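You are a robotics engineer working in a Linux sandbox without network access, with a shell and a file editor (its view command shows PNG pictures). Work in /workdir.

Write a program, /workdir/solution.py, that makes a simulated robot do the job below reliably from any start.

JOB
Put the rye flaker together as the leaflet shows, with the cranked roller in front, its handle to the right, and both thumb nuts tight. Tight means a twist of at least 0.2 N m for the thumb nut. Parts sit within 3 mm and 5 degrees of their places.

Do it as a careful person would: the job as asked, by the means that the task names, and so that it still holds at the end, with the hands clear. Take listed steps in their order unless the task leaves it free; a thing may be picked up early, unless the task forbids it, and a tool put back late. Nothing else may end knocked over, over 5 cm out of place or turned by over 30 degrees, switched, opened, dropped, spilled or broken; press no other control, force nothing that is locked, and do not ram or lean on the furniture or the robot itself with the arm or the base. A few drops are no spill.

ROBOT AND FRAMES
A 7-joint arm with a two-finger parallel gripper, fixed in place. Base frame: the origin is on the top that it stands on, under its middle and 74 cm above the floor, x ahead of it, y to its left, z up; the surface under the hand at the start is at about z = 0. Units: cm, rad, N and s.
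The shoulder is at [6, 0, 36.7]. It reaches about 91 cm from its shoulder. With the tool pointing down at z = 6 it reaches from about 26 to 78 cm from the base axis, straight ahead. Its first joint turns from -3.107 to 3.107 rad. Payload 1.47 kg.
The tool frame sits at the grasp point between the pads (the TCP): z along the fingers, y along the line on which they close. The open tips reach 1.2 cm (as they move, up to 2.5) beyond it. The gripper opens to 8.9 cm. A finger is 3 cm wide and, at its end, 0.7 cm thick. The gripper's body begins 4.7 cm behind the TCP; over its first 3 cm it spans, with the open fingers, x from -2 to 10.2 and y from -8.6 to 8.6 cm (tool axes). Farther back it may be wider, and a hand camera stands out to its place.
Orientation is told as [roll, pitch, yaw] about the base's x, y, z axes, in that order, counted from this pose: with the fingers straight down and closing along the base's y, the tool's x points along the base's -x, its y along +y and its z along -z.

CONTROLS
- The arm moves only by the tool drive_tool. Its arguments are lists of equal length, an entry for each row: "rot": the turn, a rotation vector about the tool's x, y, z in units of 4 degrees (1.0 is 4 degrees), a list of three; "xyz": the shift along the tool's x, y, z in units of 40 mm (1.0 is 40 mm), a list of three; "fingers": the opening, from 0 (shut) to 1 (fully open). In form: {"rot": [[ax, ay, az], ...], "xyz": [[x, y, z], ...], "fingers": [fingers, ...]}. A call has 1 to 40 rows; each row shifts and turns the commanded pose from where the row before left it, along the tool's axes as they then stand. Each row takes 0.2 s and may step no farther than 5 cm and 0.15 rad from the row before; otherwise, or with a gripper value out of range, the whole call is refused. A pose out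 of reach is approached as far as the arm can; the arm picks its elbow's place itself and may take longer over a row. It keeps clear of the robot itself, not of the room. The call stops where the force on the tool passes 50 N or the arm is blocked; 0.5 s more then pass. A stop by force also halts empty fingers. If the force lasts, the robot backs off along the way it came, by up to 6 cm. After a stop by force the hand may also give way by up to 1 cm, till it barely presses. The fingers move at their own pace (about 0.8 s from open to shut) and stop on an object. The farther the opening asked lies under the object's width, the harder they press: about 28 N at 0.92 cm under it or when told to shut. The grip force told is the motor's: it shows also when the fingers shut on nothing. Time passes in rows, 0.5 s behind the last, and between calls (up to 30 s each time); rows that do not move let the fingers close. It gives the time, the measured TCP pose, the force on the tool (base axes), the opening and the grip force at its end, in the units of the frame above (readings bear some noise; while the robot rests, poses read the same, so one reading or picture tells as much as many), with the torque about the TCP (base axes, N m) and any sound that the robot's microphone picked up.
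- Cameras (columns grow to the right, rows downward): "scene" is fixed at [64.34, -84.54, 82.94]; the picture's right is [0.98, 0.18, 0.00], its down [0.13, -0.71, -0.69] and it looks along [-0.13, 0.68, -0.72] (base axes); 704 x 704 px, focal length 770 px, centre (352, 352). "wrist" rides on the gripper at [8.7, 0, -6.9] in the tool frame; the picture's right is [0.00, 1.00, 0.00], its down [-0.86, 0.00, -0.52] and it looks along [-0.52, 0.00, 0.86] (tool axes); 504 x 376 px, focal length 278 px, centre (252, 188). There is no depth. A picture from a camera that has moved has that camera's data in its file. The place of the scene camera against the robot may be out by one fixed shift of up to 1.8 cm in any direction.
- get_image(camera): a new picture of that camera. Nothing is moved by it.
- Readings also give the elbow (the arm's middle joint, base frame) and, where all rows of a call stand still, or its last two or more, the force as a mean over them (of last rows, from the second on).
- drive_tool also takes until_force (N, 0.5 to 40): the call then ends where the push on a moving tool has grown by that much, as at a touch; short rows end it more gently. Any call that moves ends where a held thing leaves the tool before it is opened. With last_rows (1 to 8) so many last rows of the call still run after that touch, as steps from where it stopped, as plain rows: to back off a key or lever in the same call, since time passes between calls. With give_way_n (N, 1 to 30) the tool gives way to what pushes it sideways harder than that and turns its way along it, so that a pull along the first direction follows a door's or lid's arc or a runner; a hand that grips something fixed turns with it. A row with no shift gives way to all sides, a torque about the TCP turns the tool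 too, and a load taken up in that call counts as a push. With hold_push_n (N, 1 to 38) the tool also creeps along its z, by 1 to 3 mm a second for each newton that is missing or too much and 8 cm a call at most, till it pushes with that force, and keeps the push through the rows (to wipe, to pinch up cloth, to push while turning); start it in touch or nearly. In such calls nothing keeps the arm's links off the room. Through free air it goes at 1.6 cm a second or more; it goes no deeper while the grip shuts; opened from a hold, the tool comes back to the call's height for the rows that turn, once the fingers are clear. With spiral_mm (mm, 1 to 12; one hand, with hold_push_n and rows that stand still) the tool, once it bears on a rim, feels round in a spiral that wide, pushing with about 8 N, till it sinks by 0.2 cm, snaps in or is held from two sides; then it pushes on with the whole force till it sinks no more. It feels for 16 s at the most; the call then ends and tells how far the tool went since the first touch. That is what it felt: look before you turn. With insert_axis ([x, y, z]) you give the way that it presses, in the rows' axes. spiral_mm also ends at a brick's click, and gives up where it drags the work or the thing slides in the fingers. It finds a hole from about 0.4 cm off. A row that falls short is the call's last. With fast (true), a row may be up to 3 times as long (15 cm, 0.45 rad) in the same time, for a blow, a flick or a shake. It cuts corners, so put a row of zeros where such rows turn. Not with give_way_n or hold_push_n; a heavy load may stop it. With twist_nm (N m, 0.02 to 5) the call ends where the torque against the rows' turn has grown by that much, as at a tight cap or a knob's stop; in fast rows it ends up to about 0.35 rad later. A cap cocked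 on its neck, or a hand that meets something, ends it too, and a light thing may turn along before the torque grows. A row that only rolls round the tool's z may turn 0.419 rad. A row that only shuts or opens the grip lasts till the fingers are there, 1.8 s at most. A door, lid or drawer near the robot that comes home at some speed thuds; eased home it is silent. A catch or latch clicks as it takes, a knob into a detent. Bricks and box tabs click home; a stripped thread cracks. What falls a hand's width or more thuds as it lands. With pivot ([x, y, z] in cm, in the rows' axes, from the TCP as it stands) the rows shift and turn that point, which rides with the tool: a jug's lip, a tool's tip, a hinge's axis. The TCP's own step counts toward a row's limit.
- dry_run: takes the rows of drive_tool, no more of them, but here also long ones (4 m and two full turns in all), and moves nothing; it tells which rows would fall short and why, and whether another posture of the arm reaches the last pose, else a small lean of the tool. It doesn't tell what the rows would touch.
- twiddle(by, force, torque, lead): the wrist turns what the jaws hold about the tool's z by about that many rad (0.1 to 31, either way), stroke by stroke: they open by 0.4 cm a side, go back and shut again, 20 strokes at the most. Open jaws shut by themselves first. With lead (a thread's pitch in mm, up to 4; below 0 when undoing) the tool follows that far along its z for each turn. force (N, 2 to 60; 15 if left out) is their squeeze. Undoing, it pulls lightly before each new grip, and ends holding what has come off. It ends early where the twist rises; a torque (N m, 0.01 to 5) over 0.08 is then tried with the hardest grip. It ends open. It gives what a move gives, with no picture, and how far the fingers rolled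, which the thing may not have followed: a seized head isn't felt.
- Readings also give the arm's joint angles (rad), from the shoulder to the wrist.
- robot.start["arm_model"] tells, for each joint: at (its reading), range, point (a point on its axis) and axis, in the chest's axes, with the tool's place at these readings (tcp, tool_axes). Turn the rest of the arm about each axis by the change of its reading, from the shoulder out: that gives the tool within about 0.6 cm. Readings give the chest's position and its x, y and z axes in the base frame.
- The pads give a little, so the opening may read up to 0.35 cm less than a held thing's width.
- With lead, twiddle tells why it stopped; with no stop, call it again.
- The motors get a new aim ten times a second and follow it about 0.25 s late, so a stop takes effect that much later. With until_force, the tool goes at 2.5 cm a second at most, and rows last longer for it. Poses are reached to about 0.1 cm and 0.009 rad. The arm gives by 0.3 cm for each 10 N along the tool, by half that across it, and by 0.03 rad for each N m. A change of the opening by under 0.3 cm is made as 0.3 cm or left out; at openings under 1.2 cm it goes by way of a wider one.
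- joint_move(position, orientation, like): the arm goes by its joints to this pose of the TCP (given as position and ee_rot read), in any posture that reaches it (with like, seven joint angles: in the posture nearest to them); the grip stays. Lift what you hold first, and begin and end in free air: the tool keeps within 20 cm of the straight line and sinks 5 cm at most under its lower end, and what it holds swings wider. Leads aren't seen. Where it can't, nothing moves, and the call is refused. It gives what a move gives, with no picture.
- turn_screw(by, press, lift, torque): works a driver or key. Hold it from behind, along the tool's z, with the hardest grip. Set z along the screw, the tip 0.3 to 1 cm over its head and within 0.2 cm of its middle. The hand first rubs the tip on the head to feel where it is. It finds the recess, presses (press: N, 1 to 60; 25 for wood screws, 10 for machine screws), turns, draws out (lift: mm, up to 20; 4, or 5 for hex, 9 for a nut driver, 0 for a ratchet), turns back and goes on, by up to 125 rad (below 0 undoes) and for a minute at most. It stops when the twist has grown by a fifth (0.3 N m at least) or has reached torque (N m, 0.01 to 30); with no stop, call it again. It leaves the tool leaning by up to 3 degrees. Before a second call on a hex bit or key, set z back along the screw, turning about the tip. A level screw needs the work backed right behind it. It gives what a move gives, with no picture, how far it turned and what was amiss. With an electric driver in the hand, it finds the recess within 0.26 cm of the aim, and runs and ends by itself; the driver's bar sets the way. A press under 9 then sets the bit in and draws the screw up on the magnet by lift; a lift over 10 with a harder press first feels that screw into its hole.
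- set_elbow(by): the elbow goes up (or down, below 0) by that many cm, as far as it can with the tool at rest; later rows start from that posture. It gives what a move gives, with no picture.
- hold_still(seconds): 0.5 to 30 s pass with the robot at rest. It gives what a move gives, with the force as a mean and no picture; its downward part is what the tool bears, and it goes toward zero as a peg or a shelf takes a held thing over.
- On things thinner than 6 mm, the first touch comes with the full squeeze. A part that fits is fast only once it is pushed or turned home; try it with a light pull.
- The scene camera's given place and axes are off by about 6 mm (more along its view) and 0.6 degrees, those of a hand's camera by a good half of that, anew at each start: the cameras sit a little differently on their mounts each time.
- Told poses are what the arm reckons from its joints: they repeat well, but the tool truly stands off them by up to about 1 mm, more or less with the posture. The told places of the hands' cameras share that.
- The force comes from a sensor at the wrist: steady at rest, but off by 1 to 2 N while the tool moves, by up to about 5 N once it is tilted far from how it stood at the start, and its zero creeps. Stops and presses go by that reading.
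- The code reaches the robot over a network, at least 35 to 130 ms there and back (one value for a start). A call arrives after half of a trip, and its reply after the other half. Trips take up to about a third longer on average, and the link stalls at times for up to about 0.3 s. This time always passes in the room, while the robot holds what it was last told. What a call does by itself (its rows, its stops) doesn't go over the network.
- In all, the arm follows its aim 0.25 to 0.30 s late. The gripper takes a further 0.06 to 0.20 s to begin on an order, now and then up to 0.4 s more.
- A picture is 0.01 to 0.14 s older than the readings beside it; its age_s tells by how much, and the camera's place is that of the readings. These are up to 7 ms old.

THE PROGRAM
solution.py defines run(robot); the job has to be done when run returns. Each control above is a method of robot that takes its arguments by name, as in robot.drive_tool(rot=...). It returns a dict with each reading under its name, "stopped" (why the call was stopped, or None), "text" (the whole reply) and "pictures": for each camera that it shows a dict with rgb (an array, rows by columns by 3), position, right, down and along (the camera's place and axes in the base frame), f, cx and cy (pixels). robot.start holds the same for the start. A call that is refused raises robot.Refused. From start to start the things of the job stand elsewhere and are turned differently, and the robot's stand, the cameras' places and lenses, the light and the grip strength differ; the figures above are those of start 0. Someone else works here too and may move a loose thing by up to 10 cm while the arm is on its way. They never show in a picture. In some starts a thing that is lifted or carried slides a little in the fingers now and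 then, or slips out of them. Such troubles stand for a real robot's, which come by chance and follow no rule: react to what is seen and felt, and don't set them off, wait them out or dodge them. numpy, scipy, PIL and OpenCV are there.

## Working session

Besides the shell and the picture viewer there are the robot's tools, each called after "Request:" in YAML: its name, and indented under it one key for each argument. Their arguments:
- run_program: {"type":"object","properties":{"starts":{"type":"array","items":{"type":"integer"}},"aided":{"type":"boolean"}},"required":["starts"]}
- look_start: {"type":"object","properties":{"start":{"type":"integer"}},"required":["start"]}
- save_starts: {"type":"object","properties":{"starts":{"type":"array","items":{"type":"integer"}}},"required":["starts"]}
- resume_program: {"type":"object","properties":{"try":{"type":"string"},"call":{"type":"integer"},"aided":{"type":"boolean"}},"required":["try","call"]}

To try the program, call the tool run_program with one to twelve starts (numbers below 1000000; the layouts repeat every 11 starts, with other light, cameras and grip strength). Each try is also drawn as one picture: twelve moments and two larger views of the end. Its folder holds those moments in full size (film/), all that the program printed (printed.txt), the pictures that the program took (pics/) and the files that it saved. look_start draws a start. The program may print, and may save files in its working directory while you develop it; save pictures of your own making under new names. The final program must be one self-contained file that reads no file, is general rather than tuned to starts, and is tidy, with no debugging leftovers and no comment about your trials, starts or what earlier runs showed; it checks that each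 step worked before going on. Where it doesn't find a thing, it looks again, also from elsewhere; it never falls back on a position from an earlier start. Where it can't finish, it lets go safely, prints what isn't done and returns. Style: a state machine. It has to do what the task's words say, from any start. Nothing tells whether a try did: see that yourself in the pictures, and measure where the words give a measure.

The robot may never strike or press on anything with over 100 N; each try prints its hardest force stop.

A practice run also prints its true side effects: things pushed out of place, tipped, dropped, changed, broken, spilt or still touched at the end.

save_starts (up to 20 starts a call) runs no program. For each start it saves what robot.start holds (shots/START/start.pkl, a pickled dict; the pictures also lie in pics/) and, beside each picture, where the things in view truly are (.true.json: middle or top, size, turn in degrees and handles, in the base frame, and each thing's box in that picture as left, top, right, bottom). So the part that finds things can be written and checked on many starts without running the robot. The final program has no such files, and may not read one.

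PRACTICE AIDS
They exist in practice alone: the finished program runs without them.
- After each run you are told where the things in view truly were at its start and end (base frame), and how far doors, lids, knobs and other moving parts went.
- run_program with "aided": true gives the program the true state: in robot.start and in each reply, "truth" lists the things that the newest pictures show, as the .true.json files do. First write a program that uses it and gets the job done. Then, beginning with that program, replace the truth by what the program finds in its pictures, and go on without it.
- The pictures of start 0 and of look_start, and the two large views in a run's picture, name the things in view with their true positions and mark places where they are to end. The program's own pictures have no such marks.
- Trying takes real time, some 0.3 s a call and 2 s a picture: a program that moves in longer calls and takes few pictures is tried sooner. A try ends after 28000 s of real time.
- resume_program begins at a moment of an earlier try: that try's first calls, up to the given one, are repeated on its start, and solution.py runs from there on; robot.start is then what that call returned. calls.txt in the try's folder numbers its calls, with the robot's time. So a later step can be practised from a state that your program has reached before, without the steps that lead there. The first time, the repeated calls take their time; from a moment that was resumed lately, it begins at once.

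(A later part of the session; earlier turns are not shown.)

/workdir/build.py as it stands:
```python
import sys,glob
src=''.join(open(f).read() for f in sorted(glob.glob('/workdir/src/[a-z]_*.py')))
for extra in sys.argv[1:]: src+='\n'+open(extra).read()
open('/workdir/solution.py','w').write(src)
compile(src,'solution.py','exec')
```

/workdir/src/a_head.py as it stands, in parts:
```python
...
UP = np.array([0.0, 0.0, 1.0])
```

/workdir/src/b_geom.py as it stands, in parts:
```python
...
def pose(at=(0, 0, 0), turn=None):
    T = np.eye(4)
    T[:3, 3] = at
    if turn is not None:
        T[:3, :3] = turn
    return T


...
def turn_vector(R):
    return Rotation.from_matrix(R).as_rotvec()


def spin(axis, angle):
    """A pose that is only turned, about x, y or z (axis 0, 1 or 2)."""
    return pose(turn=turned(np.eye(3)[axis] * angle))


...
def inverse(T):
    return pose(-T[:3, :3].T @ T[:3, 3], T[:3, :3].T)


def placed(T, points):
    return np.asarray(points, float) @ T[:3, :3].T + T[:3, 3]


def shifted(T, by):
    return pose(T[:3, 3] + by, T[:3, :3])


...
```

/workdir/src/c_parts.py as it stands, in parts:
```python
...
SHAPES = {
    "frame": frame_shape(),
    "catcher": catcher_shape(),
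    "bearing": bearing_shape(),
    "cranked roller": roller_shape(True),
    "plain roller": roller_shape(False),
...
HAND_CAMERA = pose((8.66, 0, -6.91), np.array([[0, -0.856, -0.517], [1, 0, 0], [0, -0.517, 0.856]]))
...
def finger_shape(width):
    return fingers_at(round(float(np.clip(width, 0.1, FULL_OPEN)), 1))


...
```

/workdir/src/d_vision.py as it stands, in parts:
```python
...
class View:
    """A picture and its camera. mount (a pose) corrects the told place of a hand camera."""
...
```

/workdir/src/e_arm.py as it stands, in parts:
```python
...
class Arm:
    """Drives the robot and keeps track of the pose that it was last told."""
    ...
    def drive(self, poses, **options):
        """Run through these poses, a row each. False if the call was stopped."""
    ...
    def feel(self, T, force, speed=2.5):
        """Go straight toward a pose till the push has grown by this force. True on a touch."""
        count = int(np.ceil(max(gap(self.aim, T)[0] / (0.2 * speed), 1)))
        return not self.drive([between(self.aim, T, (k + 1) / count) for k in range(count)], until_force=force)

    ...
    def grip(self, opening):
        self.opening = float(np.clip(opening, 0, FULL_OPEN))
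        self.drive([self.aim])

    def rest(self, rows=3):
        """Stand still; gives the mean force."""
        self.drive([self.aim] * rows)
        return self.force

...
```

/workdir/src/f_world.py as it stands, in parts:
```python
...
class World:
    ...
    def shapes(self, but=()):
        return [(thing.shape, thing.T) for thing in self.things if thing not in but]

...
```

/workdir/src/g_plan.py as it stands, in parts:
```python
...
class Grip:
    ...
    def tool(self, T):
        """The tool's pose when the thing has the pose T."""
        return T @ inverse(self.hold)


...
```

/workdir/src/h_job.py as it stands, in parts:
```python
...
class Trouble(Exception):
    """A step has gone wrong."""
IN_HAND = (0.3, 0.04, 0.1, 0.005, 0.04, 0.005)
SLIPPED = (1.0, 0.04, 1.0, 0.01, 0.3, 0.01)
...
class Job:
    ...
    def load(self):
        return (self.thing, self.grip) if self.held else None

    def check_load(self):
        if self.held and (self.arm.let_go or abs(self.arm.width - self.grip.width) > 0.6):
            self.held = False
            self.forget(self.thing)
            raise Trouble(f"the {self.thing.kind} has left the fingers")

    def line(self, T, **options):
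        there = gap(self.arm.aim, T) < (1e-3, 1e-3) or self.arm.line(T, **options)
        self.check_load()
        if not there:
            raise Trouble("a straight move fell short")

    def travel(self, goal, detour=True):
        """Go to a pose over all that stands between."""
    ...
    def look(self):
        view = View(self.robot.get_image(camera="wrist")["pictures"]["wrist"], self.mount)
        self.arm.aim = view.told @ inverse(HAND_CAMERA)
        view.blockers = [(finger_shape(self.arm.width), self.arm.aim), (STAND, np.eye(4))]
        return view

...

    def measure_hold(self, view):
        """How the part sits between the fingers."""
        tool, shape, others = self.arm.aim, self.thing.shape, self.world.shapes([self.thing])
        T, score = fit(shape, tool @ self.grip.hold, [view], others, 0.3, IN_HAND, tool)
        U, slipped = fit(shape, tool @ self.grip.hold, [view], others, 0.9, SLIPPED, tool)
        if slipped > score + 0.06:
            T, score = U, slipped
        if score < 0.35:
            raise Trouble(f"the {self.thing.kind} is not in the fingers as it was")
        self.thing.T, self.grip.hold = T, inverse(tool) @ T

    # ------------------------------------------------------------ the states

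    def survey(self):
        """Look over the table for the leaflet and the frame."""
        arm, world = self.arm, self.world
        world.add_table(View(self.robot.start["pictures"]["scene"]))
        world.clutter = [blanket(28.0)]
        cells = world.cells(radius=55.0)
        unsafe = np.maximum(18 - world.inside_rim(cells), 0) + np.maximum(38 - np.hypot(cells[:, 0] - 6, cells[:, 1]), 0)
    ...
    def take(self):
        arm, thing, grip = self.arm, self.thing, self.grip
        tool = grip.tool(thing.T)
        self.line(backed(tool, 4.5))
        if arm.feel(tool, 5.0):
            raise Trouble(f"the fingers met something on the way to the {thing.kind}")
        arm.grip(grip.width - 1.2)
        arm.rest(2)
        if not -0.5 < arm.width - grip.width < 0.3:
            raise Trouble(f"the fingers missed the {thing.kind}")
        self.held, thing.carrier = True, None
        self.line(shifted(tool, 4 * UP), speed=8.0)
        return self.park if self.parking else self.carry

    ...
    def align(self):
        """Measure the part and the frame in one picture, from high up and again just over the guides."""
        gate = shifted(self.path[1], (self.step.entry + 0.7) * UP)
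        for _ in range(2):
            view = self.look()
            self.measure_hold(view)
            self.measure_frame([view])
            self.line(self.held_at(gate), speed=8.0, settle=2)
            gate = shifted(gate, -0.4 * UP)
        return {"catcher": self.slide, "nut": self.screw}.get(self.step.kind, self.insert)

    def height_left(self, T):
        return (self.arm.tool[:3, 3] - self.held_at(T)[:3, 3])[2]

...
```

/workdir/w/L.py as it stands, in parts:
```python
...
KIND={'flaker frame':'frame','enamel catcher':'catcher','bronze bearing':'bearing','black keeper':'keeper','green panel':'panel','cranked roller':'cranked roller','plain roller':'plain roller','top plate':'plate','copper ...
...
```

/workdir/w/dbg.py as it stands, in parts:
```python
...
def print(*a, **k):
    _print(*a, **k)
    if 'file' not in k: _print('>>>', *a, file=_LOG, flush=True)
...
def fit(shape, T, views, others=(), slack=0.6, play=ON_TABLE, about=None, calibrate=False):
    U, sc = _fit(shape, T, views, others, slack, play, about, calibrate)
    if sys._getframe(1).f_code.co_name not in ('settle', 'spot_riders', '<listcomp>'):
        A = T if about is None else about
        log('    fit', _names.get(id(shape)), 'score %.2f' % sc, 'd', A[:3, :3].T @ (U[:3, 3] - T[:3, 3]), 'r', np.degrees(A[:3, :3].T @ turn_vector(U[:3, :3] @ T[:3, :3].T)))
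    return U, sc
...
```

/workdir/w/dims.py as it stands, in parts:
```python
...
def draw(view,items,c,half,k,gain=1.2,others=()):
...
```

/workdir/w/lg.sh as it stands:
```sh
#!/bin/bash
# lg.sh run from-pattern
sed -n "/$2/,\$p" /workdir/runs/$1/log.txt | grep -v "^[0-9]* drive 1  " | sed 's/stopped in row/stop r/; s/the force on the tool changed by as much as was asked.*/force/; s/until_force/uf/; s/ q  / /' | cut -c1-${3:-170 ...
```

```bash
cd /workdir && w/lg.sh 010_start0 "== plan bearing" | tail -42; w/lg.sh 010_start3 "== align bear"; python3 w/show.py 010_start0 -2,-1 2; cp w/a.png w/b.png;  python3 w/show.py 010_start3 -2,-1 2; python3 -c "
import cv2,numpy as np
cv2.imwrite('w/a.png',np.vstack([cv2.imread('w/b.png'),cv2.imread('w/a.png')]))"
```

```text
== plan bearing catcher
    grip pitch 10 w 1.6 cost 0.52 park False at [55.87  4.72 -0.01]
== reach bearing bearing
110 drive 3  t 180.7 [ 40.25 -21.27  19.58] F [-0.4  0.7 -0.8] w 3.56 0.0  
111 joint 0  t 182.6 [56.71  3.57 16.41] F [-0.1  0.1 -0.2] w 3.56 0.1 q [-0.   0.4  0.   2.   0.2  0.9 -2.3]  
112 drive 4  t 184.0 [56.69  3.51 10.4 ] F [ 0.3 -0.1 -0.1] w 3.56 0.0  
113 picture 25
    measure bearing True [-0.08  0.01 -0.  ] 0.7 ERR [-0.05 -0.05 -0.01] -0.5
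== take bearing bearing
114 drive 2  t 185.2 [56.34  3.93  7.93] F [0.  0.5 0.1] w 3.56 0.0  
115 drive 9 {'uf': 5.0} t 187.5 [56.01  4.61  3.52] F [0.7 0.4 0.1] w 3.56 0.1  
117 drive 2  t 189.7 [55.91  4.59  3.55] F [-0.5  0.6  0.4] w 1.59 28.7  
118 drive 4  t 191.1 [55.89  4.65  7.59] F [ 0.5  0.5 -2.3] w 1.59 27.7  
== carry bearing bearing
120 joint 0  t 194.3 [ 45.73 -10.56  27.9 ] F [ 0.1  0.5 -3.6] w 1.59 28.0 q [-0.3 -0.2 -0.1  2.4  0.2  0.8 -1.2]  
121 drive 6  t 196.1 [ 45.76 -10.54  18.85] F [ 0.3  0.3 -3.3] w 1.59 27.7  
== align bearing bearing
122 picture 26
    fit bearing score 0.88 d [-0.09 -0.02  0.04] r [ 0.03 -0.67 -0.02]
    fit bearing score 0.89 d [-0.13 -0.02  0.07] r [ 0.08 -0.91 -0.01]
    hold ERR [ 0.03 -0.06 -0.03] 0.4
    fit frame score 0.87 d [0.02 0.11 0.  ] r [ 0.03 -0.01 -0.1 ]
    frame [ 48.96 -13.64   0.02] -48.71 ERR [0.06 0.04 0.02] 0.3
123 drive 5  t 197.9 [ 45.94 -10.37  15.9 ] F [ 0.1  0.8 -3.3] w 1.59 27.8  
124 picture 27
    fit bearing score 0.89 d [-0.01 -0.    0.01] r [ 0.01 -0.11  0.  ]
    fit bearing score 0.90 d [-0.03 -0.    0.03] r [ 0.01 -0.2   0.02]
    hold ERR [-0.02 -0.16 -0.07] 0.3
    fit frame score 0.89 d [-0.03  0.04  0.01] r [ 0.06  0.01 -0.07]
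    frame [ 48.97 -13.59   0.03] -48.78 ERR [0.03 0.07 0.03] 0.2
125 drive 3  t 199.4 [ 45.95 -10.37  15.5 ] F [ 0.2 -0.1 -3.3] w 1.59 28.1  
== insert bearing bearing
126 drive 13 {'uf': 6.0} t 200.5 [ 45.94 -10.4   14.9 ] F [ 0.   0.3 -3.1] w 1.59 28.3 stop r 3: force
>>> trouble: the bearing stopped 5.28 cm over its seat
== recover bearing bearing
== give_up bearing bearing
>>> not done: bearing, bearing, cranked roller, plain roller, keeper, keeper, panel, panel, plate, nut, nut, hopper
== align bearing bearing
112 picture 26
    fit bearing score 0.77 d [-0.14 -0.02  0.03] r [ 0.02 -0.84 -0.03]
    fit bearing score 0.85 d [-0.2  -0.02  0.08] r [ 0.03 -1.36 -0.15]
    hold ERR [-0.08 -0.17 -0.16] 0.5
    fit frame score 0.91 d [ 0.06  0.07 -0.  ] r [ 0.01 -0.    0.01]
    frame [39.37 31.62 -0.05] -105.85 ERR [-0.06  0.08 -0.06] 0.2
113 drive 5  t 197.1 [40.68 35.76 15.66] F [ 0.3  0.  -2.6] w 1.61 27.9  
114 picture 27
    fit bearing score 0.84 d [ 0. -0.  0.] r [ 0.   -0.19  0.01]
    fit bearing score 0.83 d [ 0. -0. -0.] r [-0.   -0.09  0.02]
    hold ERR [-0.11 -0.13 -0.24] -0.0
    fit frame score 0.88 d [-0.02 -0.   -0.01] r [-0.01  0.   -0.04]
    frame [39.37 31.63 -0.06] -105.89 ERR [-0.08  0.08 -0.06] 0.1
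115 drive 3  t 198.7 [40.59 35.82 15.26] F [ 0.2  0.1 -2.6] w 1.61 28.1  
== insert bearing bearing
116 drive 13 {'uf': 6.0} t 200.1 [40.6  35.79 14.61] F [ 0.   0.  -2.9] w 1.61 27.9 stop r 3: force
>>> trouble: the bearing stopped 5.28 cm over its seat
== recover bearing bearing
== give_up bearing bearing
>>> not done: bearing, bearing, cranked roller, plain roller, keeper, keeper, panel, panel, plate, nut, nut, hopper
```

View /workdir/w/a.png

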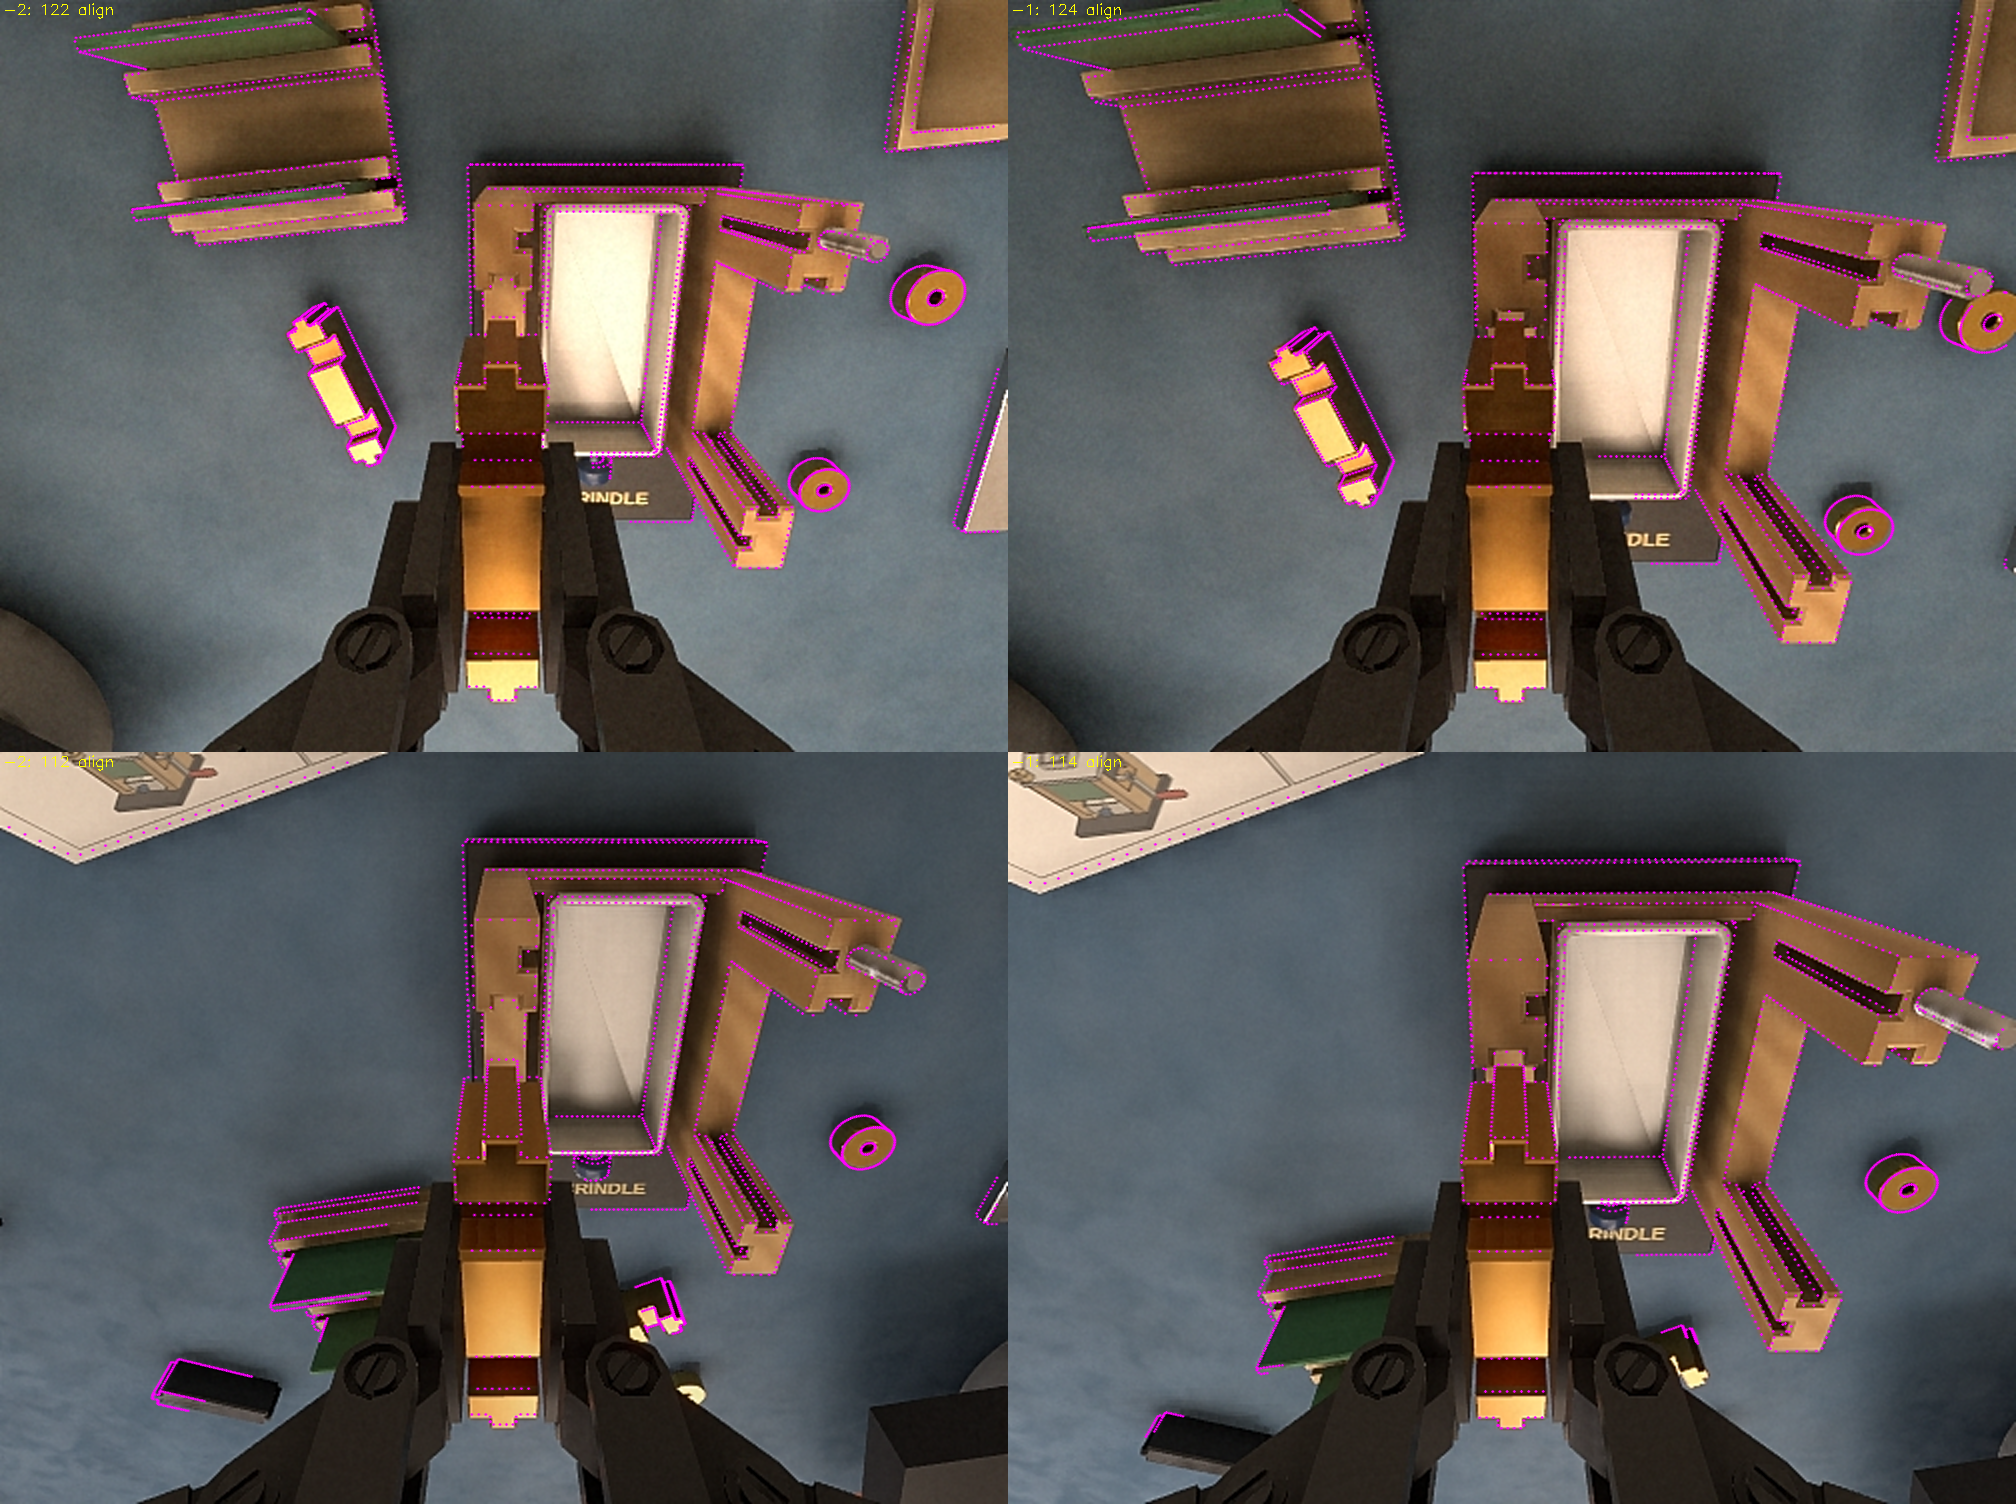

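```bash
cd /workdir && cat > w/t12.py <<'E'
exec(open('/workdir/w/L.py').read())
def tr(p,kind,T):
    c=[t for t in p['truth'] if KIND.get(t['name'])==kind]; mid=placed(T,SHAPES[kind].middle)
    t=min(c,key=lambda t:np.linalg.norm(mid-t['centre'])); return T[:3,:3].T@(mid-t['centre'])
ims=[]
for run in ('010_start0','010_start3'):
    sh=load(run+'/'); hold=sh[-2]['held'][1]
    for p in sh[-2:]:
        v=View(p,p['mount']); tool=v.told@inverse(HAND_CAMERA); v.blockers=[(finger_shape(p['width']),tool)]
        T0=tool@hold; print(run,'prior',tr(p,'bearing',T0))
        for play in ((0.3,0.3,0.002,0.001,0.001,0.005),(0.3,0.3,0.002,0.04,0.04,0.005),(.3,.3,.3,.04,.04,.04)):
            T,sc=fit(SHAPES['bearing'],T0,[v],[],0.3,play,T0); print('  ',play,round(sc,2),tr(p,'bearing',T),np.degrees(turn_vector(T0[:3,:3].T@T[:3,:3])))
    T,sc=fit(SHAPES['bearing'],T0,[v],[],0.3,(0.3,0.3,0.002,0.001,0.001,0.005),T0)
    ims.append(draw(v,[(SHAPES['bearing'],T)],T[:3,3]+UP*2,115,5)[:,300:850])
    ims.append(draw(v,[],T[:3,3]+UP*2,115,5)[:,300:850])
cv2.imwrite('w/a.png',np.hstack(ims))
E
python3 w/t12.py
```

```text
010_start0 prior [0.05 0.01 0.02]
   (0.3, 0.3, 0.002, 0.001, 0.001, 0.005) 0.83 [ 0.02 -0.01  0.02] [-0.01  0.   -0.  ]
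   (0.3, 0.3, 0.002, 0.04, 0.04, 0.005) 0.83 [ 0.02 -0.02  0.02] [-0.33  0.14  0.  ]
   (0.3, 0.3, 0.3, 0.04, 0.04, 0.04) 0.89 [ 0.02 -0.07 -0.05] [-0.73  0.14 -0.04]
010_start0 prior [ 0.   -0.08  0.  ]
   (0.3, 0.3, 0.002, 0.001, 0.001, 0.005) 0.85 [-0.02 -0.1   0.  ] [-0.01 -0.   -0.01]
   (0.3, 0.3, 0.002, 0.04, 0.04, 0.005) 0.85 [-0.02 -0.11  0.  ] [-0.33 -0.05 -0.  ]
   (0.3, 0.3, 0.3, 0.04, 0.04, 0.04) 0.88 [ 0.01 -0.16 -0.07] [-0.71  0.11  0.56]
010_start3 prior [-0.06 -0.02 -0.08]
   (0.3, 0.3, 0.002, 0.001, 0.001, 0.005) 0.74 [-0.09 -0.14 -0.08] [ 0.   -0.   -0.02]
   (0.3, 0.3, 0.002, 0.04, 0.04, 0.005) 0.73 [-0.09 -0.1  -0.08] [-0.58 -0.02 -0.01]
   (0.3, 0.3, 0.3, 0.04, 0.04, 0.04) 0.83 [-0.09 -0.15 -0.13] [-0.98 -0.06 -0.07]
010_start3 prior [-0.09  0.01 -0.16]
   (0.3, 0.3, 0.002, 0.001, 0.001, 0.005) 0.74 [-0.12 -0.05 -0.16] [-0.01  0.   -0.01]
   (0.3, 0.3, 0.002, 0.04, 0.04, 0.005) 0.72 [-0.12 -0.07 -0.16] [-0.61  0.04 -0.01]
   (0.3, 0.3, 0.3, 0.04, 0.04, 0.04) 0.77 [-0.13 -0.11 -0.21] [-0.91  0.04 -0.08]
```

View /workdir/w/a.png

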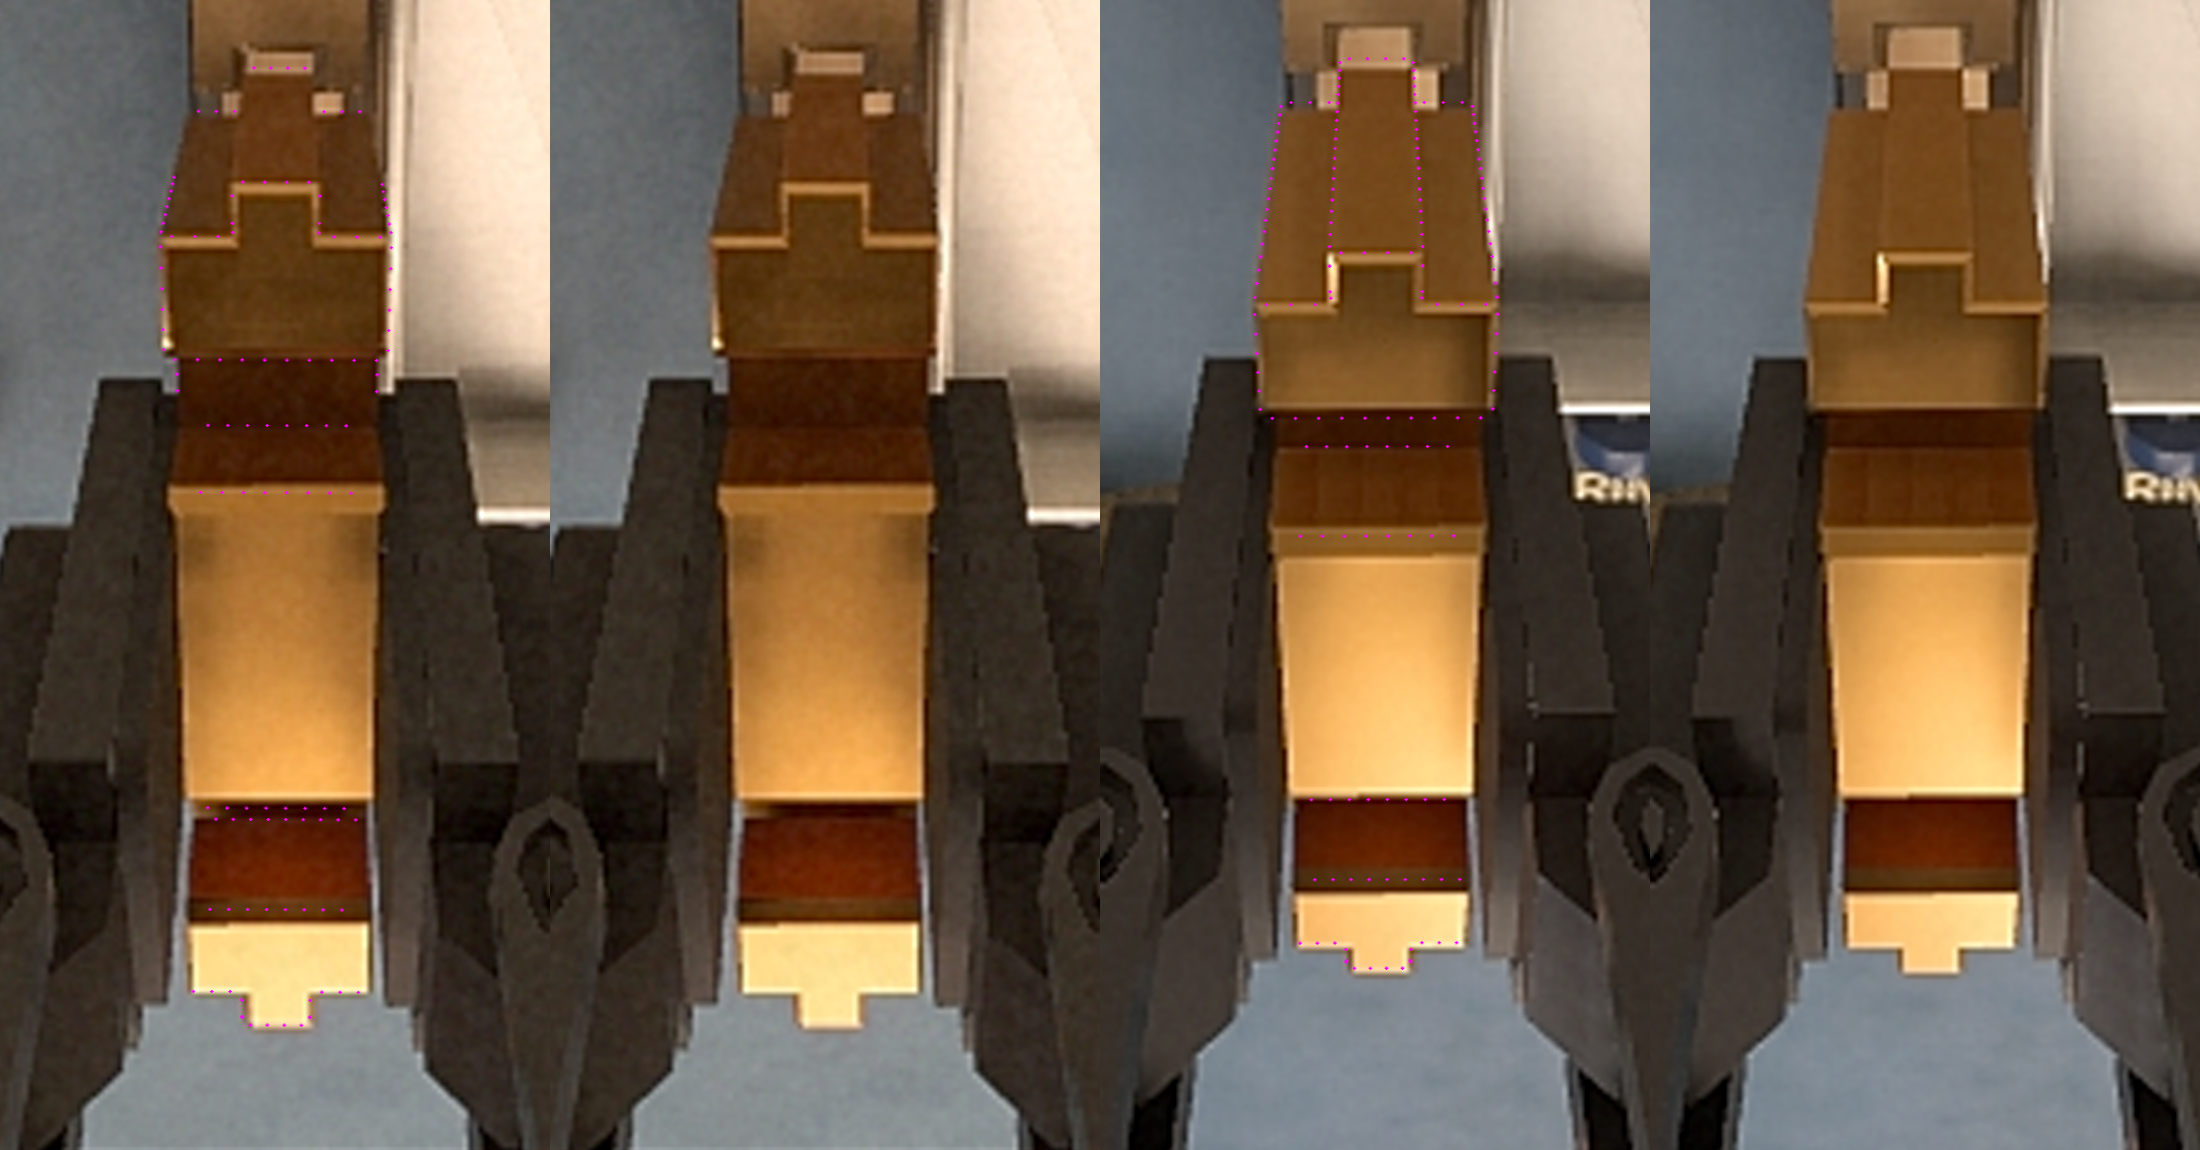

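```bash
cd /workdir && sed -n '122,127p' runs/010_start0/calls.txt | cut -c1-200; cat > w/e7.py <<'E'
def run(robot):
    np.set_printoptions(precision=2, suppress=True)
    arm = Arm.__new__(Arm); arm.robot = robot; arm.reading = robot.start; arm.opening = 0.4
    def sync():
        arm.aim = View(robot.get_image(camera='wrist')['pictures']['wrist']).told @ inverse(HAND_CAMERA)
    sync(); A = arm.aim.copy(); R = spin(2, np.radians(-48.8))[:3, :3]
    def show(tag):
        r = arm.reading
        print(tag, R.T @ (np.array(r['position']) - A[:3, 3]), 'rot', np.degrees(R.T @ turn_vector(arm.tool[:3, :3] @ A[:3, :3].T)), 'F', R.T @ r['ft_force'], 'T', R.T @ r['ft_torque'], (r['stopped'] or '')[:250])
    arm.rest(3); show('rest')
    for k in range(6):
        arm.drive([shifted(A, -UP * (0.35 + 0.1 * k))] * 3); show('step')
    arm.drive([A] * 2); sync(); show('back')
    arm.drive([shifted(A, -UP * 0.2 * (k + 1)) for k in range(10)], give_way_n=2.0, until_force=8.0); show('give')
    arm.rest(3); show('rest'); sync(); B = arm.aim
    arm.drive([shifted(B, -UP * 0.4 * (k + 1)) for k in range(12)], give_way_n=2.0, until_force=8.0); show('give')
    sync()
E
python3 build.py w/e7.py
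```

```text
122 196.1 s get_image
123 197.9 s drive_tool
124 198.0 s get_image
125 199.4 s drive_tool
126 200.5 s drive_tool
```

Request:
resume_program:
  try: "010_start0"
  call: 125

```text
start 0: the program ran to its end; ended at 213 s after 15 calls; force stops 0; side effects: gk flaker bearing1 is still touched; picture: runs/011_start0/film.png
truly, at the start (base frame, cm): flaker frame middle [47.2, -15.1, 6.9], turned -49.0 degrees; enamel catcher middle [20.9, -5.9, 1.7], turned -131.0 degrees; bronze bearing middle [38.3, -6.5, 1.5], turned 151.0 degrees; black keeper middle [36.5, 22.7, 1.3], turned -60.0 degrees; green panel middle [43.8, 0.8, 3.3], turned -43.0 degrees; bronze bearing middle [55.8, 4.8, 1.5], turned 35.0 degrees; black keeper middle [46.9, 12.9, 1.3], turned -124.0 degrees; green panel middle [47.6, 4.9, 3.3], turned -43.0 degrees; cranked roller middle [70.9, -22.4, 5.4], turned -43.0 degrees; plain roller middle [74.0, -14.8, 7.8], turned -43.0 degrees; top plate middle [61.9, -38.9, 1.1], turned 44.0 degrees; copper hopper middle [76.5, -44.4, 3.6], turned -41.0 degrees; thumb nut middle [50.2, -29.2, 0.8], turned -90.0 degrees; thumb nut middle [60.1, -24.7, 0.8], turned -52.0 degrees; cereal bowl middle [31.4, 47.0, 3.4], turned -45.0 degrees
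truly, at the end (base frame, cm): flaker frame middle [47.2, -15.1, 6.9], turned -49.0 degrees; enamel catcher middle [48.1, -14.2, 3.1], turned -49.0 degrees; bronze bearing middle [38.3, -6.5, 1.5], turned 151.0 degrees; green panel middle [43.8, 0.8, 3.3], turned -43.0 degrees; bronze bearing middle [46.1, -10.3, 12.8], turned -49.0 degrees; black keeper middle [46.9, 12.9, 1.3], turned -124.0 degrees; green panel middle [47.6, 4.9, 3.3], turned -43.0 degrees; cranked roller middle [70.9, -22.4, 5.4], turned -43.0 degrees; plain roller middle [74.0, -14.8, 7.8], turned -43.0 degrees; top plate middle [61.9, -38.9, 1.1], turned 44.0 degrees; copper hopper middle [76.5, -44.4, 3.6], turned -41.0 degrees; thumb nut middle [50.2, -29.2, 0.8], turned -90.0 degrees; thumb nut middle [60.1, -24.7, 0.8], turned -52.0 degrees; panel holder middle [45.7, 2.9, 1.1], turned -43.0 degrees; roller rest middle [71.3, -17.6, 4.0], turned -43.0 degrees; leaflet middle [71.3, 7.7, 13.3], turned -45.0 degrees
rest [-0.03  0.04 -0.04] rot [ 0.02 -0.01 -0.01] F [ 0.07  0.08 -3.2 ] T [ 0.01 -0.01  0.  ] 
step [-0.07 -0.07 -0.4 ] rot [ 0.02 -0.01 -0.01] F [-0.14 -0.01 -2.7 ] T [-0.01 -0.02  0.  ] 
step [-0.02 -0.02 -0.52] rot [ 0.02 -0.01 -0.01] F [ 0.36 -0.05 -3.1 ] T [0.02 0.04 0.01] 
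step [-0.03 -0.01 -0.61] rot [ 0.02 -0.01 -0.01] F [ 0.13  0.15 -2.8 ] T [-0.02  0.01  0.01] 
step [-0.03 -0.01 -0.66] rot [ 0.02 -0.01 -0.01] F [-0.12 -0.29 -1.9 ] T [-0.   -0.05 -0.01] 
step [-0.01 -0.06 -0.7 ] rot [ 0.19 -0.01 -0.01] F [-0.74 -1.61  1.3 ] T [ 0.07 -0.06 -0.03] 
step [-0.02 -0.06 -0.71] rot [ 0.19 -0.07 -0.02] F [-0.17 -1.71  1.3 ] T [ 0.07 -0.07 -0.04] 
back [-0.05  0.02 -0.06] rot [0.02 0.1  0.12] F [-0.16  0.27 -3.3 ] T [-0.03 -0.03  0.  ] 
give [-0.03 -0.03 -0.67] rot [ 0.31  0.1  -0.11] F [-0.12 -0.29 -2.7 ] T [ 0.04 -0.02  0.01] stopped in row 6: the force on the tool changed by as much as was asked; the commanded pose now lies on the row's line, as far along as the tool got
rest [-0.01 -0.03 -0.66] rot [ 0.31  0.1  -0.16] F [ 0.02 -0.28 -2.8 ] T [ 0.04 -0.    0.01] 
give [-0.03 -0.06 -0.77] rot [ 0.48  0.1  -0.16] F [ 0.28  0.02 -2.9 ] T [0.01 0.02 0.01] stopped in row 3: the force on the tool changed by as much as was asked; the commanded pose now lies on the row's line, as far along as the tool got
```

```bash
cd /workdir && cat > w/e7.py <<'E'
def run(robot):
    np.set_printoptions(precision=2, suppress=True)
    arm = Arm.__new__(Arm); arm.robot = robot; arm.reading = robot.start; arm.opening = 0.4
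    def sync():
        arm.aim = View(robot.get_image(camera='wrist')['pictures']['wrist']).told @ inverse(HAND_CAMERA)
    sync(); A = arm.aim.copy(); R = spin(2, np.radians(-48.8))[:3, :3]
    def show(tag):
        r = arm.reading
        print(tag, R.T @ (arm.aim[:3, 3] - A[:3, 3]), R.T @ (np.array(r['position']) - A[:3, 3]), 'F', R.T @ r['ft_force'], 'T', R.T @ r['ft_torque'], (r['stopped'] or '')[:20])
    F0 = arm.rest(3); show('rest')
    for k in range(5):
        x, y = arm.aim[:2, 3]
        touched = arm.feel(pose((x, y, A[2, 3] - 6.5), A[:3, :3]), 4.0, speed=1.5); show('feel')
        if arm.aim[2, 3] < A[2, 3] - 5.5: break
        P = arm.aim
        arm.drive([shifted(P, -0.15 * UP)] * 3); show('press')
        F = (arm.force - F0) * (1, 1, 0)
        arm.drive([shifted(P, 0.1 * UP + 0.08 * F / np.linalg.norm(F))] * 2); show('shift')
    arm.drive([shifted(arm.aim, 0.5 * UP)] * 3); show('up')
    for d in ((0.1, 0, 0), (-0.1, 0, 0), (0, 0.1, 0), (0, -0.1, 0)):
        P = arm.aim
        arm.drive([shifted(P, R @ d)] * 3); show('side'); arm.drive([P])
    arm.line(A); sync(); show('back')
    arm.feel(shifted(A, -1.5 * UP), 3.0, speed=1.5); show('feel')
    arm.drive([arm.aim] * 2, hold_push_n=8.0, spiral_mm=3, insert_axis=(arm.aim[:3, :3].T @ -UP).tolist()); show('spiral'); print(arm.reading['text'][:700])
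    sync()
E
python3 build.py w/e7.py
```

```text
(no output)
```

Request:
resume_program:
  try: "010_start0"
  call: 125

```text
start 0: the program ran to its end; ended at 232 s after 26 calls; force stops 0; side effects: gk flaker bearing1 is still touched; picture: runs/012_start0/film.png
truly, at the start (base frame, cm): flaker frame middle [47.2, -15.1, 6.9], turned -49.0 degrees; enamel catcher middle [20.9, -5.9, 1.7], turned -131.0 degrees; bronze bearing middle [38.3, -6.5, 1.5], turned 151.0 degrees; black keeper middle [36.5, 22.7, 1.3], turned -60.0 degrees; green panel middle [43.8, 0.8, 3.3], turned -43.0 degrees; bronze bearing middle [55.8, 4.8, 1.5], turned 35.0 degrees; black keeper middle [46.9, 12.9, 1.3], turned -124.0 degrees; green panel middle [47.6, 4.9, 3.3], turned -43.0 degrees; cranked roller middle [70.9, -22.4, 5.4], turned -43.0 degrees; plain roller middle [74.0, -14.8, 7.8], turned -43.0 degrees; top plate middle [61.9, -38.9, 1.1], turned 44.0 degrees; copper hopper middle [76.5, -44.4, 3.6], turned -41.0 degrees; thumb nut middle [50.2, -29.2, 0.8], turned -90.0 degrees; thumb nut middle [60.1, -24.7, 0.8], turned -52.0 degrees; cereal bowl middle [31.4, 47.0, 3.4], turned -45.0 degrees
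truly, at the end (base frame, cm): flaker frame middle [47.2, -15.1, 6.9], turned -49.0 degrees; enamel catcher middle [48.1, -14.2, 3.1], turned -49.0 degrees; bronze bearing middle [38.3, -6.5, 1.5], turned 151.0 degrees; black keeper middle [36.5, 22.7, 1.3], turned -60.0 degrees; green panel middle [43.8, 0.8, 3.3], turned -43.0 degrees; bronze bearing middle [46.0, -10.3, 7.5], turned -49.0 degrees; black keeper middle [46.9, 12.9, 1.3], turned -124.0 degrees; green panel middle [47.6, 4.9, 3.3], turned -43.0 degrees; cranked roller middle [70.9, -22.4, 5.4], turned -43.0 degrees; plain roller middle [74.0, -14.8, 7.8], turned -43.0 degrees; top plate middle [61.9, -38.9, 1.1], turned 44.0 degrees; copper hopper middle [76.5, -44.4, 3.6], turned -41.0 degrees; thumb nut middle [50.2, -29.2, 0.8], turned -90.0 degrees; thumb nut middle [60.1, -24.7, 0.8], turned -52.0 degrees; panel holder middle [45.7, 2.9, 1.1], turned -43.0 degrees; roller rest middle [71.3, -17.6, 4.0], turned -43.0 degrees
rest [0. 0. 0.] [-0.03  0.04 -0.04] F [ 0.07  0.08 -3.2 ] T [ 0.01 -0.01  0.  ] 
feel [ 0.   0.  -0.6] [-0.02  0.01 -0.6 ] F [ 0.01 -0.14 -2.9 ] T [ 0.04 -0.01  0.  ] stopped in row 4: th
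press [ 0.    0.   -0.75] [-0.02  0.01 -0.62] F [-1.15 -0.86  2.  ] T [ 0.02  0.02 -0.05] 
shift [-0.06 -0.05 -0.5 ] [-0.1  -0.05 -0.58] F [-0.17  0.41 -3.  ] T [-0.05 -0.02  0.  ] 
feel [-0.06 -0.05 -0.71] [-0.09 -0.07 -0.71] F [-0.14 -0.01 -3.  ] T [ 0.01 -0.06 -0.01] stopped in row 3: th
press [-0.06 -0.05 -0.86] [-0.04 -0.09 -0.75] F [ 0.46 -1.6   0.3 ] T [ 0.06 -0.04 -0.02] 
shift [-0.05 -0.13 -0.61] [-0.09 -0.1  -0.66] F [-0.37  0.19 -3.  ] T [-0.02 -0.06 -0.01] 
feel [-0.05 -0.13 -3.98] [-0.06 -0.1  -3.98] F [ 0.75  0.4  -3.6 ] T [ 0.06 -0.04 -0.04] stopped in row 13: t
press [-0.05 -0.13 -4.13] [-0.06 -0.1  -3.99] F [ 1.29  1.93 -2.1 ] T [ 0.05 -0.05 -0.04] 
shift [-0.   -0.06 -3.88] [-0.09 -0.1  -3.88] F [ 0.84  0.2  -3.5 ] T [ 0.03  0.01 -0.02] 
feel [-0.   -0.06 -5.94] [-0.03 -0.09 -5.94] F [ 0.27  0.16 -3.4 ] T [-0.    0.04  0.01] stopped in row 9: th
up [-0.   -0.06 -5.44] [-0.   -0.08 -5.45] F [-0.36  0.05 -3.2 ] T [-0.   -0.06 -0.01] 
side [ 0.1  -0.06 -5.44] [ 0.01 -0.1  -5.46] F [-2.61  0.96 -3.4 ] T [ 0.01 -0.02 -0.09] 
side [-0.1  -0.06 -5.44] [-0.07 -0.11 -5.4 ] F [ 1.97  1.34 -2.8 ] T [-0.03 -0.04 -0.05] 
side [-0.    0.04 -5.44] [-0.01 -0.07 -5.48] F [-0.15 -0.93 -3.5 ] T [-0.1  -0.01 -0.02] 
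side [-0.   -0.16 -5.44] [-0.01 -0.11 -5.44] F [-0.82  2.71 -2.9 ] T [-0.01  0.03 -0.04] 
back [ 0.03 -0.15  0.02] [-0.05 -0.13  0.  ] F [-0.37  0.19 -3.2 ] T [-0.02 -0.05  0.  ] 
feel [ 0.02 -0.08 -0.69] [-0.06 -0.04 -0.69] F [ 0.07  0.08 -2.8 ] T [-0.02  0.01  0.01] stopped in row 5: th
spiral [-0.04 -0.1  -6.04] [-0.04 -0.1  -6.04] F [ 0.3  -0.26 -2.9 ] T [-0.   -0.06  0.03] stopped in row 2: it
time: 232.0
position: [45.84, -10.46, 9.51]
ee_rot: [-0.002, 0.182, -2.429]
ft_force: [0.0, -0.4, -2.9]
mean force: [-0.54, -0.27, -1.39]
ft_torque: [-0.05, -0.04, 0.03]
width: 1.59
grasp_force: 28.0
joint angles: [-0.26, 0.286, 0.009, 2.512, 0.557, 0.281, -1.496]
elbow: [18.9, -3.42, 63.29]
joints allow a turn about the tool's z of: [4.887, -2.793]
the tool went since the first touch: [0.0, 0.05, -5.27]
chest position: [-0.01, -0.0, 36.7]
chest axes: [[1.0, 0.0, 0.0], [0.0, 1.0, 0.0], [0.0, 0.0, 1.0]]
stopped in row 2: it sank and bears again, or is held from two sides; the commanded pose is now the measured one
```

```bash
cd /workdir && python3 - <<'E'
s=open('src/h_job.py').read()
a=s.index('    def measure_hold'); b=s.index('    # ------------------------------------------------------------ the states')
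s=s[:a]+'''    def sight_hold(self, view, like):
        """The held part's pose in the tool's axes, as the picture has it."""
        tool, shape, others = self.arm.aim, self.thing.shape, self.world.shapes([self.thing])
        T, score = fit(shape, tool @ like, [view], others, 0.3, IN_HAND, tool)
        U, slipped = fit(shape, tool @ like, [view], others, 0.9, SLIPPED, tool)
        if slipped > score + 0.06:
            T, score = U, slipped
        if score < 0.35:
            raise Trouble(f"the {self.thing.kind} is not in the fingers as it was")
        return inverse(tool) @ T

    def measure_hold(self, view):
        """Follow the part if it has slid between the fingers since it was last seen there."""
        sighted, corners = self.sight_hold(view, self.sighted), self.thing.shape.corners
        if np.abs(placed(sighted, corners) - placed(self.sighted, corners)).max() > 0.12:
            self.grip.hold = sighted @ inverse(self.sighted) @ self.grip.hold
            self.sighted = sighted
        self.thing.T = self.arm.aim @ self.grip.hold

'''+s[b:]
s=s.replace('''        self.held, thing.carrier = True, None
''','''        view = self.look()
        off = inverse(tool) @ arm.aim
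        grip.hold = pose(-off[:3, 3] * (1, 0, 1)) @ spin(1, -turn_vector(off[:3, :3])[1]) @ grip.hold
        self.sighted = self.sight_hold(view, grip.hold)
        self.held, thing.carrier = True, None
''')
s=s.replace('''        self.check_load()
        if not touched or abs(self.height_left(seat)) > 0.3:''','''        self.check_load()
        if self.height_left(seat) > 0.2:
            down = -self.arm.aim[2, :3]
            self.arm.drive([self.arm.aim] * 2, hold_push_n=8.0, spiral_mm=3.0, insert_axis=down.tolist())
        if not touched or abs(self.height_left(seat)) > 0.3:''')
open('src/h_job.py','w').write(s)
E
python3 build.py w/dbg.py w/e6.py
```

```text
(no output)
```

Request:
run_program:
  starts: [0,3]
  aided: true

```text
start 0: the program crashed; ended at 373 s after 247 calls; force stops 0; side effects: none; picture: runs/013_start0/film.png
truly, at the start (base frame, cm): flaker frame middle [47.2, -15.1, 6.9], turned -49.0 degrees; enamel catcher middle [20.9, -5.9, 1.7], turned -131.0 degrees; bronze bearing middle [38.3, -6.5, 1.5], turned 151.0 degrees; black keeper middle [36.5, 22.7, 1.3], turned -60.0 degrees; green panel middle [43.8, 0.8, 3.3], turned -43.0 degrees; bronze bearing middle [55.8, 4.8, 1.5], turned 35.0 degrees; black keeper middle [46.9, 12.9, 1.3], turned -124.0 degrees; green panel middle [47.6, 4.9, 3.3], turned -43.0 degrees; cranked roller middle [70.9, -22.4, 5.4], turned -43.0 degrees; plain roller middle [74.0, -14.8, 7.8], turned -43.0 degrees; top plate middle [61.9, -38.9, 1.1], turned 44.0 degrees; copper hopper middle [76.5, -44.4, 3.6], turned -41.0 degrees; thumb nut middle [50.2, -29.2, 0.8], turned -90.0 degrees; thumb nut middle [60.1, -24.7, 0.8], turned -52.0 degrees; cereal bowl middle [31.4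, 47.0, 3.4], turned -45.0 degrees
truly, at the end (base frame, cm): flaker frame middle [47.2, -15.1, 6.9], turned -49.0 degrees; enamel catcher middle [48.1, -14.2, 3.1], turned -49.0 degrees; bronze bearing middle [51.8, -16.9, 7.5], turned -49.0 degrees; black keeper middle [51.8, -16.9, 10.3], turned 131.0 degrees; green panel middle [43.8, 0.8, 3.3], turned -43.0 degrees; bronze bearing middle [46.0, -10.3, 7.5], turned -49.0 degrees; black keeper middle [46.0, -10.3, 10.3], turned 131.0 degrees; green panel middle [47.6, 4.9, 3.3], turned -43.0 degrees; cranked roller middle [49.4, -17.2, 6.1], turned -49.0 degrees; plain roller middle [50.4, -12.3, 8.5], turned 131.0 degrees; top plate middle [61.9, -38.9, 1.1], turned 44.0 degrees; copper hopper middle [76.5, -44.4, 3.6], turned -41.0 degrees; thumb nut middle [50.2, -29.2, 0.8], turned -90.0 degrees; thumb nut middle [60.1, -24.7, 0.8], turned -52.0 degrees; roller rest middle [71.3, -17.6, 4.0], turned -43.0 degrees; panel holder middle [45.7, 2.9, 1.1], turned -43.0 degrees
catcher: 0.07 cm and 0.3 degrees off its seat, score 0.72
bearing: 0.15 cm and 0.3 degrees off its seat, score 0.98
bearing: 0.14 cm and 0.4 degrees off its seat, score 0.95
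cranked roller: 0.27 cm and 1.2 degrees off its seat, score 0.80
plain roller: 0.11 cm and 0.3 degrees off its seat, score 0.73
keeper: 0.02 cm and 0.1 degrees off its seat, score 0.80
trouble: a straight move fell short
Traceback (most recent call last):
  File "solution.py", line 1735, in run
    try: job.run()
         ~~~~~~~^^
  File "solution.py", line 1265, in run
    state = state()
  File "solution.py", line 1691, in g
    try: return f(self)
                ~^^^^^^
  File "solution.py", line 1490, in plan
    move = self.planner.move_for(self.step)
  File "solution.py", line 1132, in move_for
    seating = self.seating(parts[0], step)
                           ~~~~~^^^
IndexError: list index out of range

start 3: the program ran to its end; ended at 162 s after 87 calls; force stops 0; side effects: none; picture: runs/013_start3/film.png
truly, at the start (base frame, cm): flaker frame middle [37.1, 32.2, 6.9], turned -106.0 degrees; enamel catcher middle [47.4, 64.5, 1.7], turned -14.0 degrees; bronze bearing middle [43.2, 17.4, 1.5], turned 72.0 degrees; black keeper middle [37.5, 71.9, 1.3], turned -21.0 degrees; green panel middle [24.4, 47.8, 3.3], turned -95.0 degrees; bronze bearing middle [18.6, 34.4, 1.5], turned 12.0 degrees; black keeper middle [18.8, 63.3, 1.3], turned 142.0 degrees; green panel middle [29.9, 47.2, 3.3], turned -95.0 degrees; cranked roller middle [37.9, 1.9, 5.4], turned -96.0 degrees; plain roller middle [45.8, 4.0, 7.8], turned -96.0 degrees; top plate middle [23.5, 4.8, 1.1], turned -16.0 degrees; copper hopper middle [25.0, -10.9, 3.6], turned -97.0 degrees; thumb nut middle [9.3, 31.0, 0.8], turned 142.0 degrees; thumb nut middle [28.2, 19.5, 0.8], turned 123.0 degrees; panel holder middle [27.2, 47.5, 1.1], turned -95.0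 degrees; leaflet middle [60.9, 30.0, 13.3], turned -90.0 degrees
truly, at the end (base frame, cm): flaker frame middle [37.1, 32.2, 6.9], turned -106.0 degrees; enamel catcher middle [38.3, 31.9, 3.1], turned -106.0 degrees; bronze bearing middle [40.9, 12.5, 0.8], turned 73.0 degrees; black keeper middle [37.5, 71.9, 1.3], turned -21.0 degrees; green panel middle [24.4, 47.8, 3.3], turned -95.0 degrees; bronze bearing middle [18.6, 34.4, 1.5], turned 12.0 degrees; black keeper middle [18.8, 63.3, 1.3], turned 142.0 degrees; green panel middle [29.9, 47.2, 3.3], turned -95.0 degrees; cranked roller middle [37.9, 1.8, 5.4], turned -96.0 degrees; plain roller middle [45.8, 4.0, 7.8], turned -96.0 degrees; top plate middle [23.5, 4.8, 1.1], turned -16.0 degrees; copper hopper middle [25.0, -10.9, 3.6], turned -97.0 degrees; thumb nut middle [9.3, 31.0, 0.8], turned 142.0 degrees; thumb nut middle [28.2, 19.5, 0.8], turned 123.0 degrees; roller rest middle [42.0, 4.4, 4.0], turned -96.0 degrees; leaflet middle [60.9, 30.0, 13.3], turned -90.0 degrees
catcher: 0.04 cm and 0.4 degrees off its seat, score 0.71
trouble: the bearing has left the fingers
not done: bearing, bearing, cranked roller, plain roller, keeper, keeper, panel, panel, plate, nut, nut, hopper
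```

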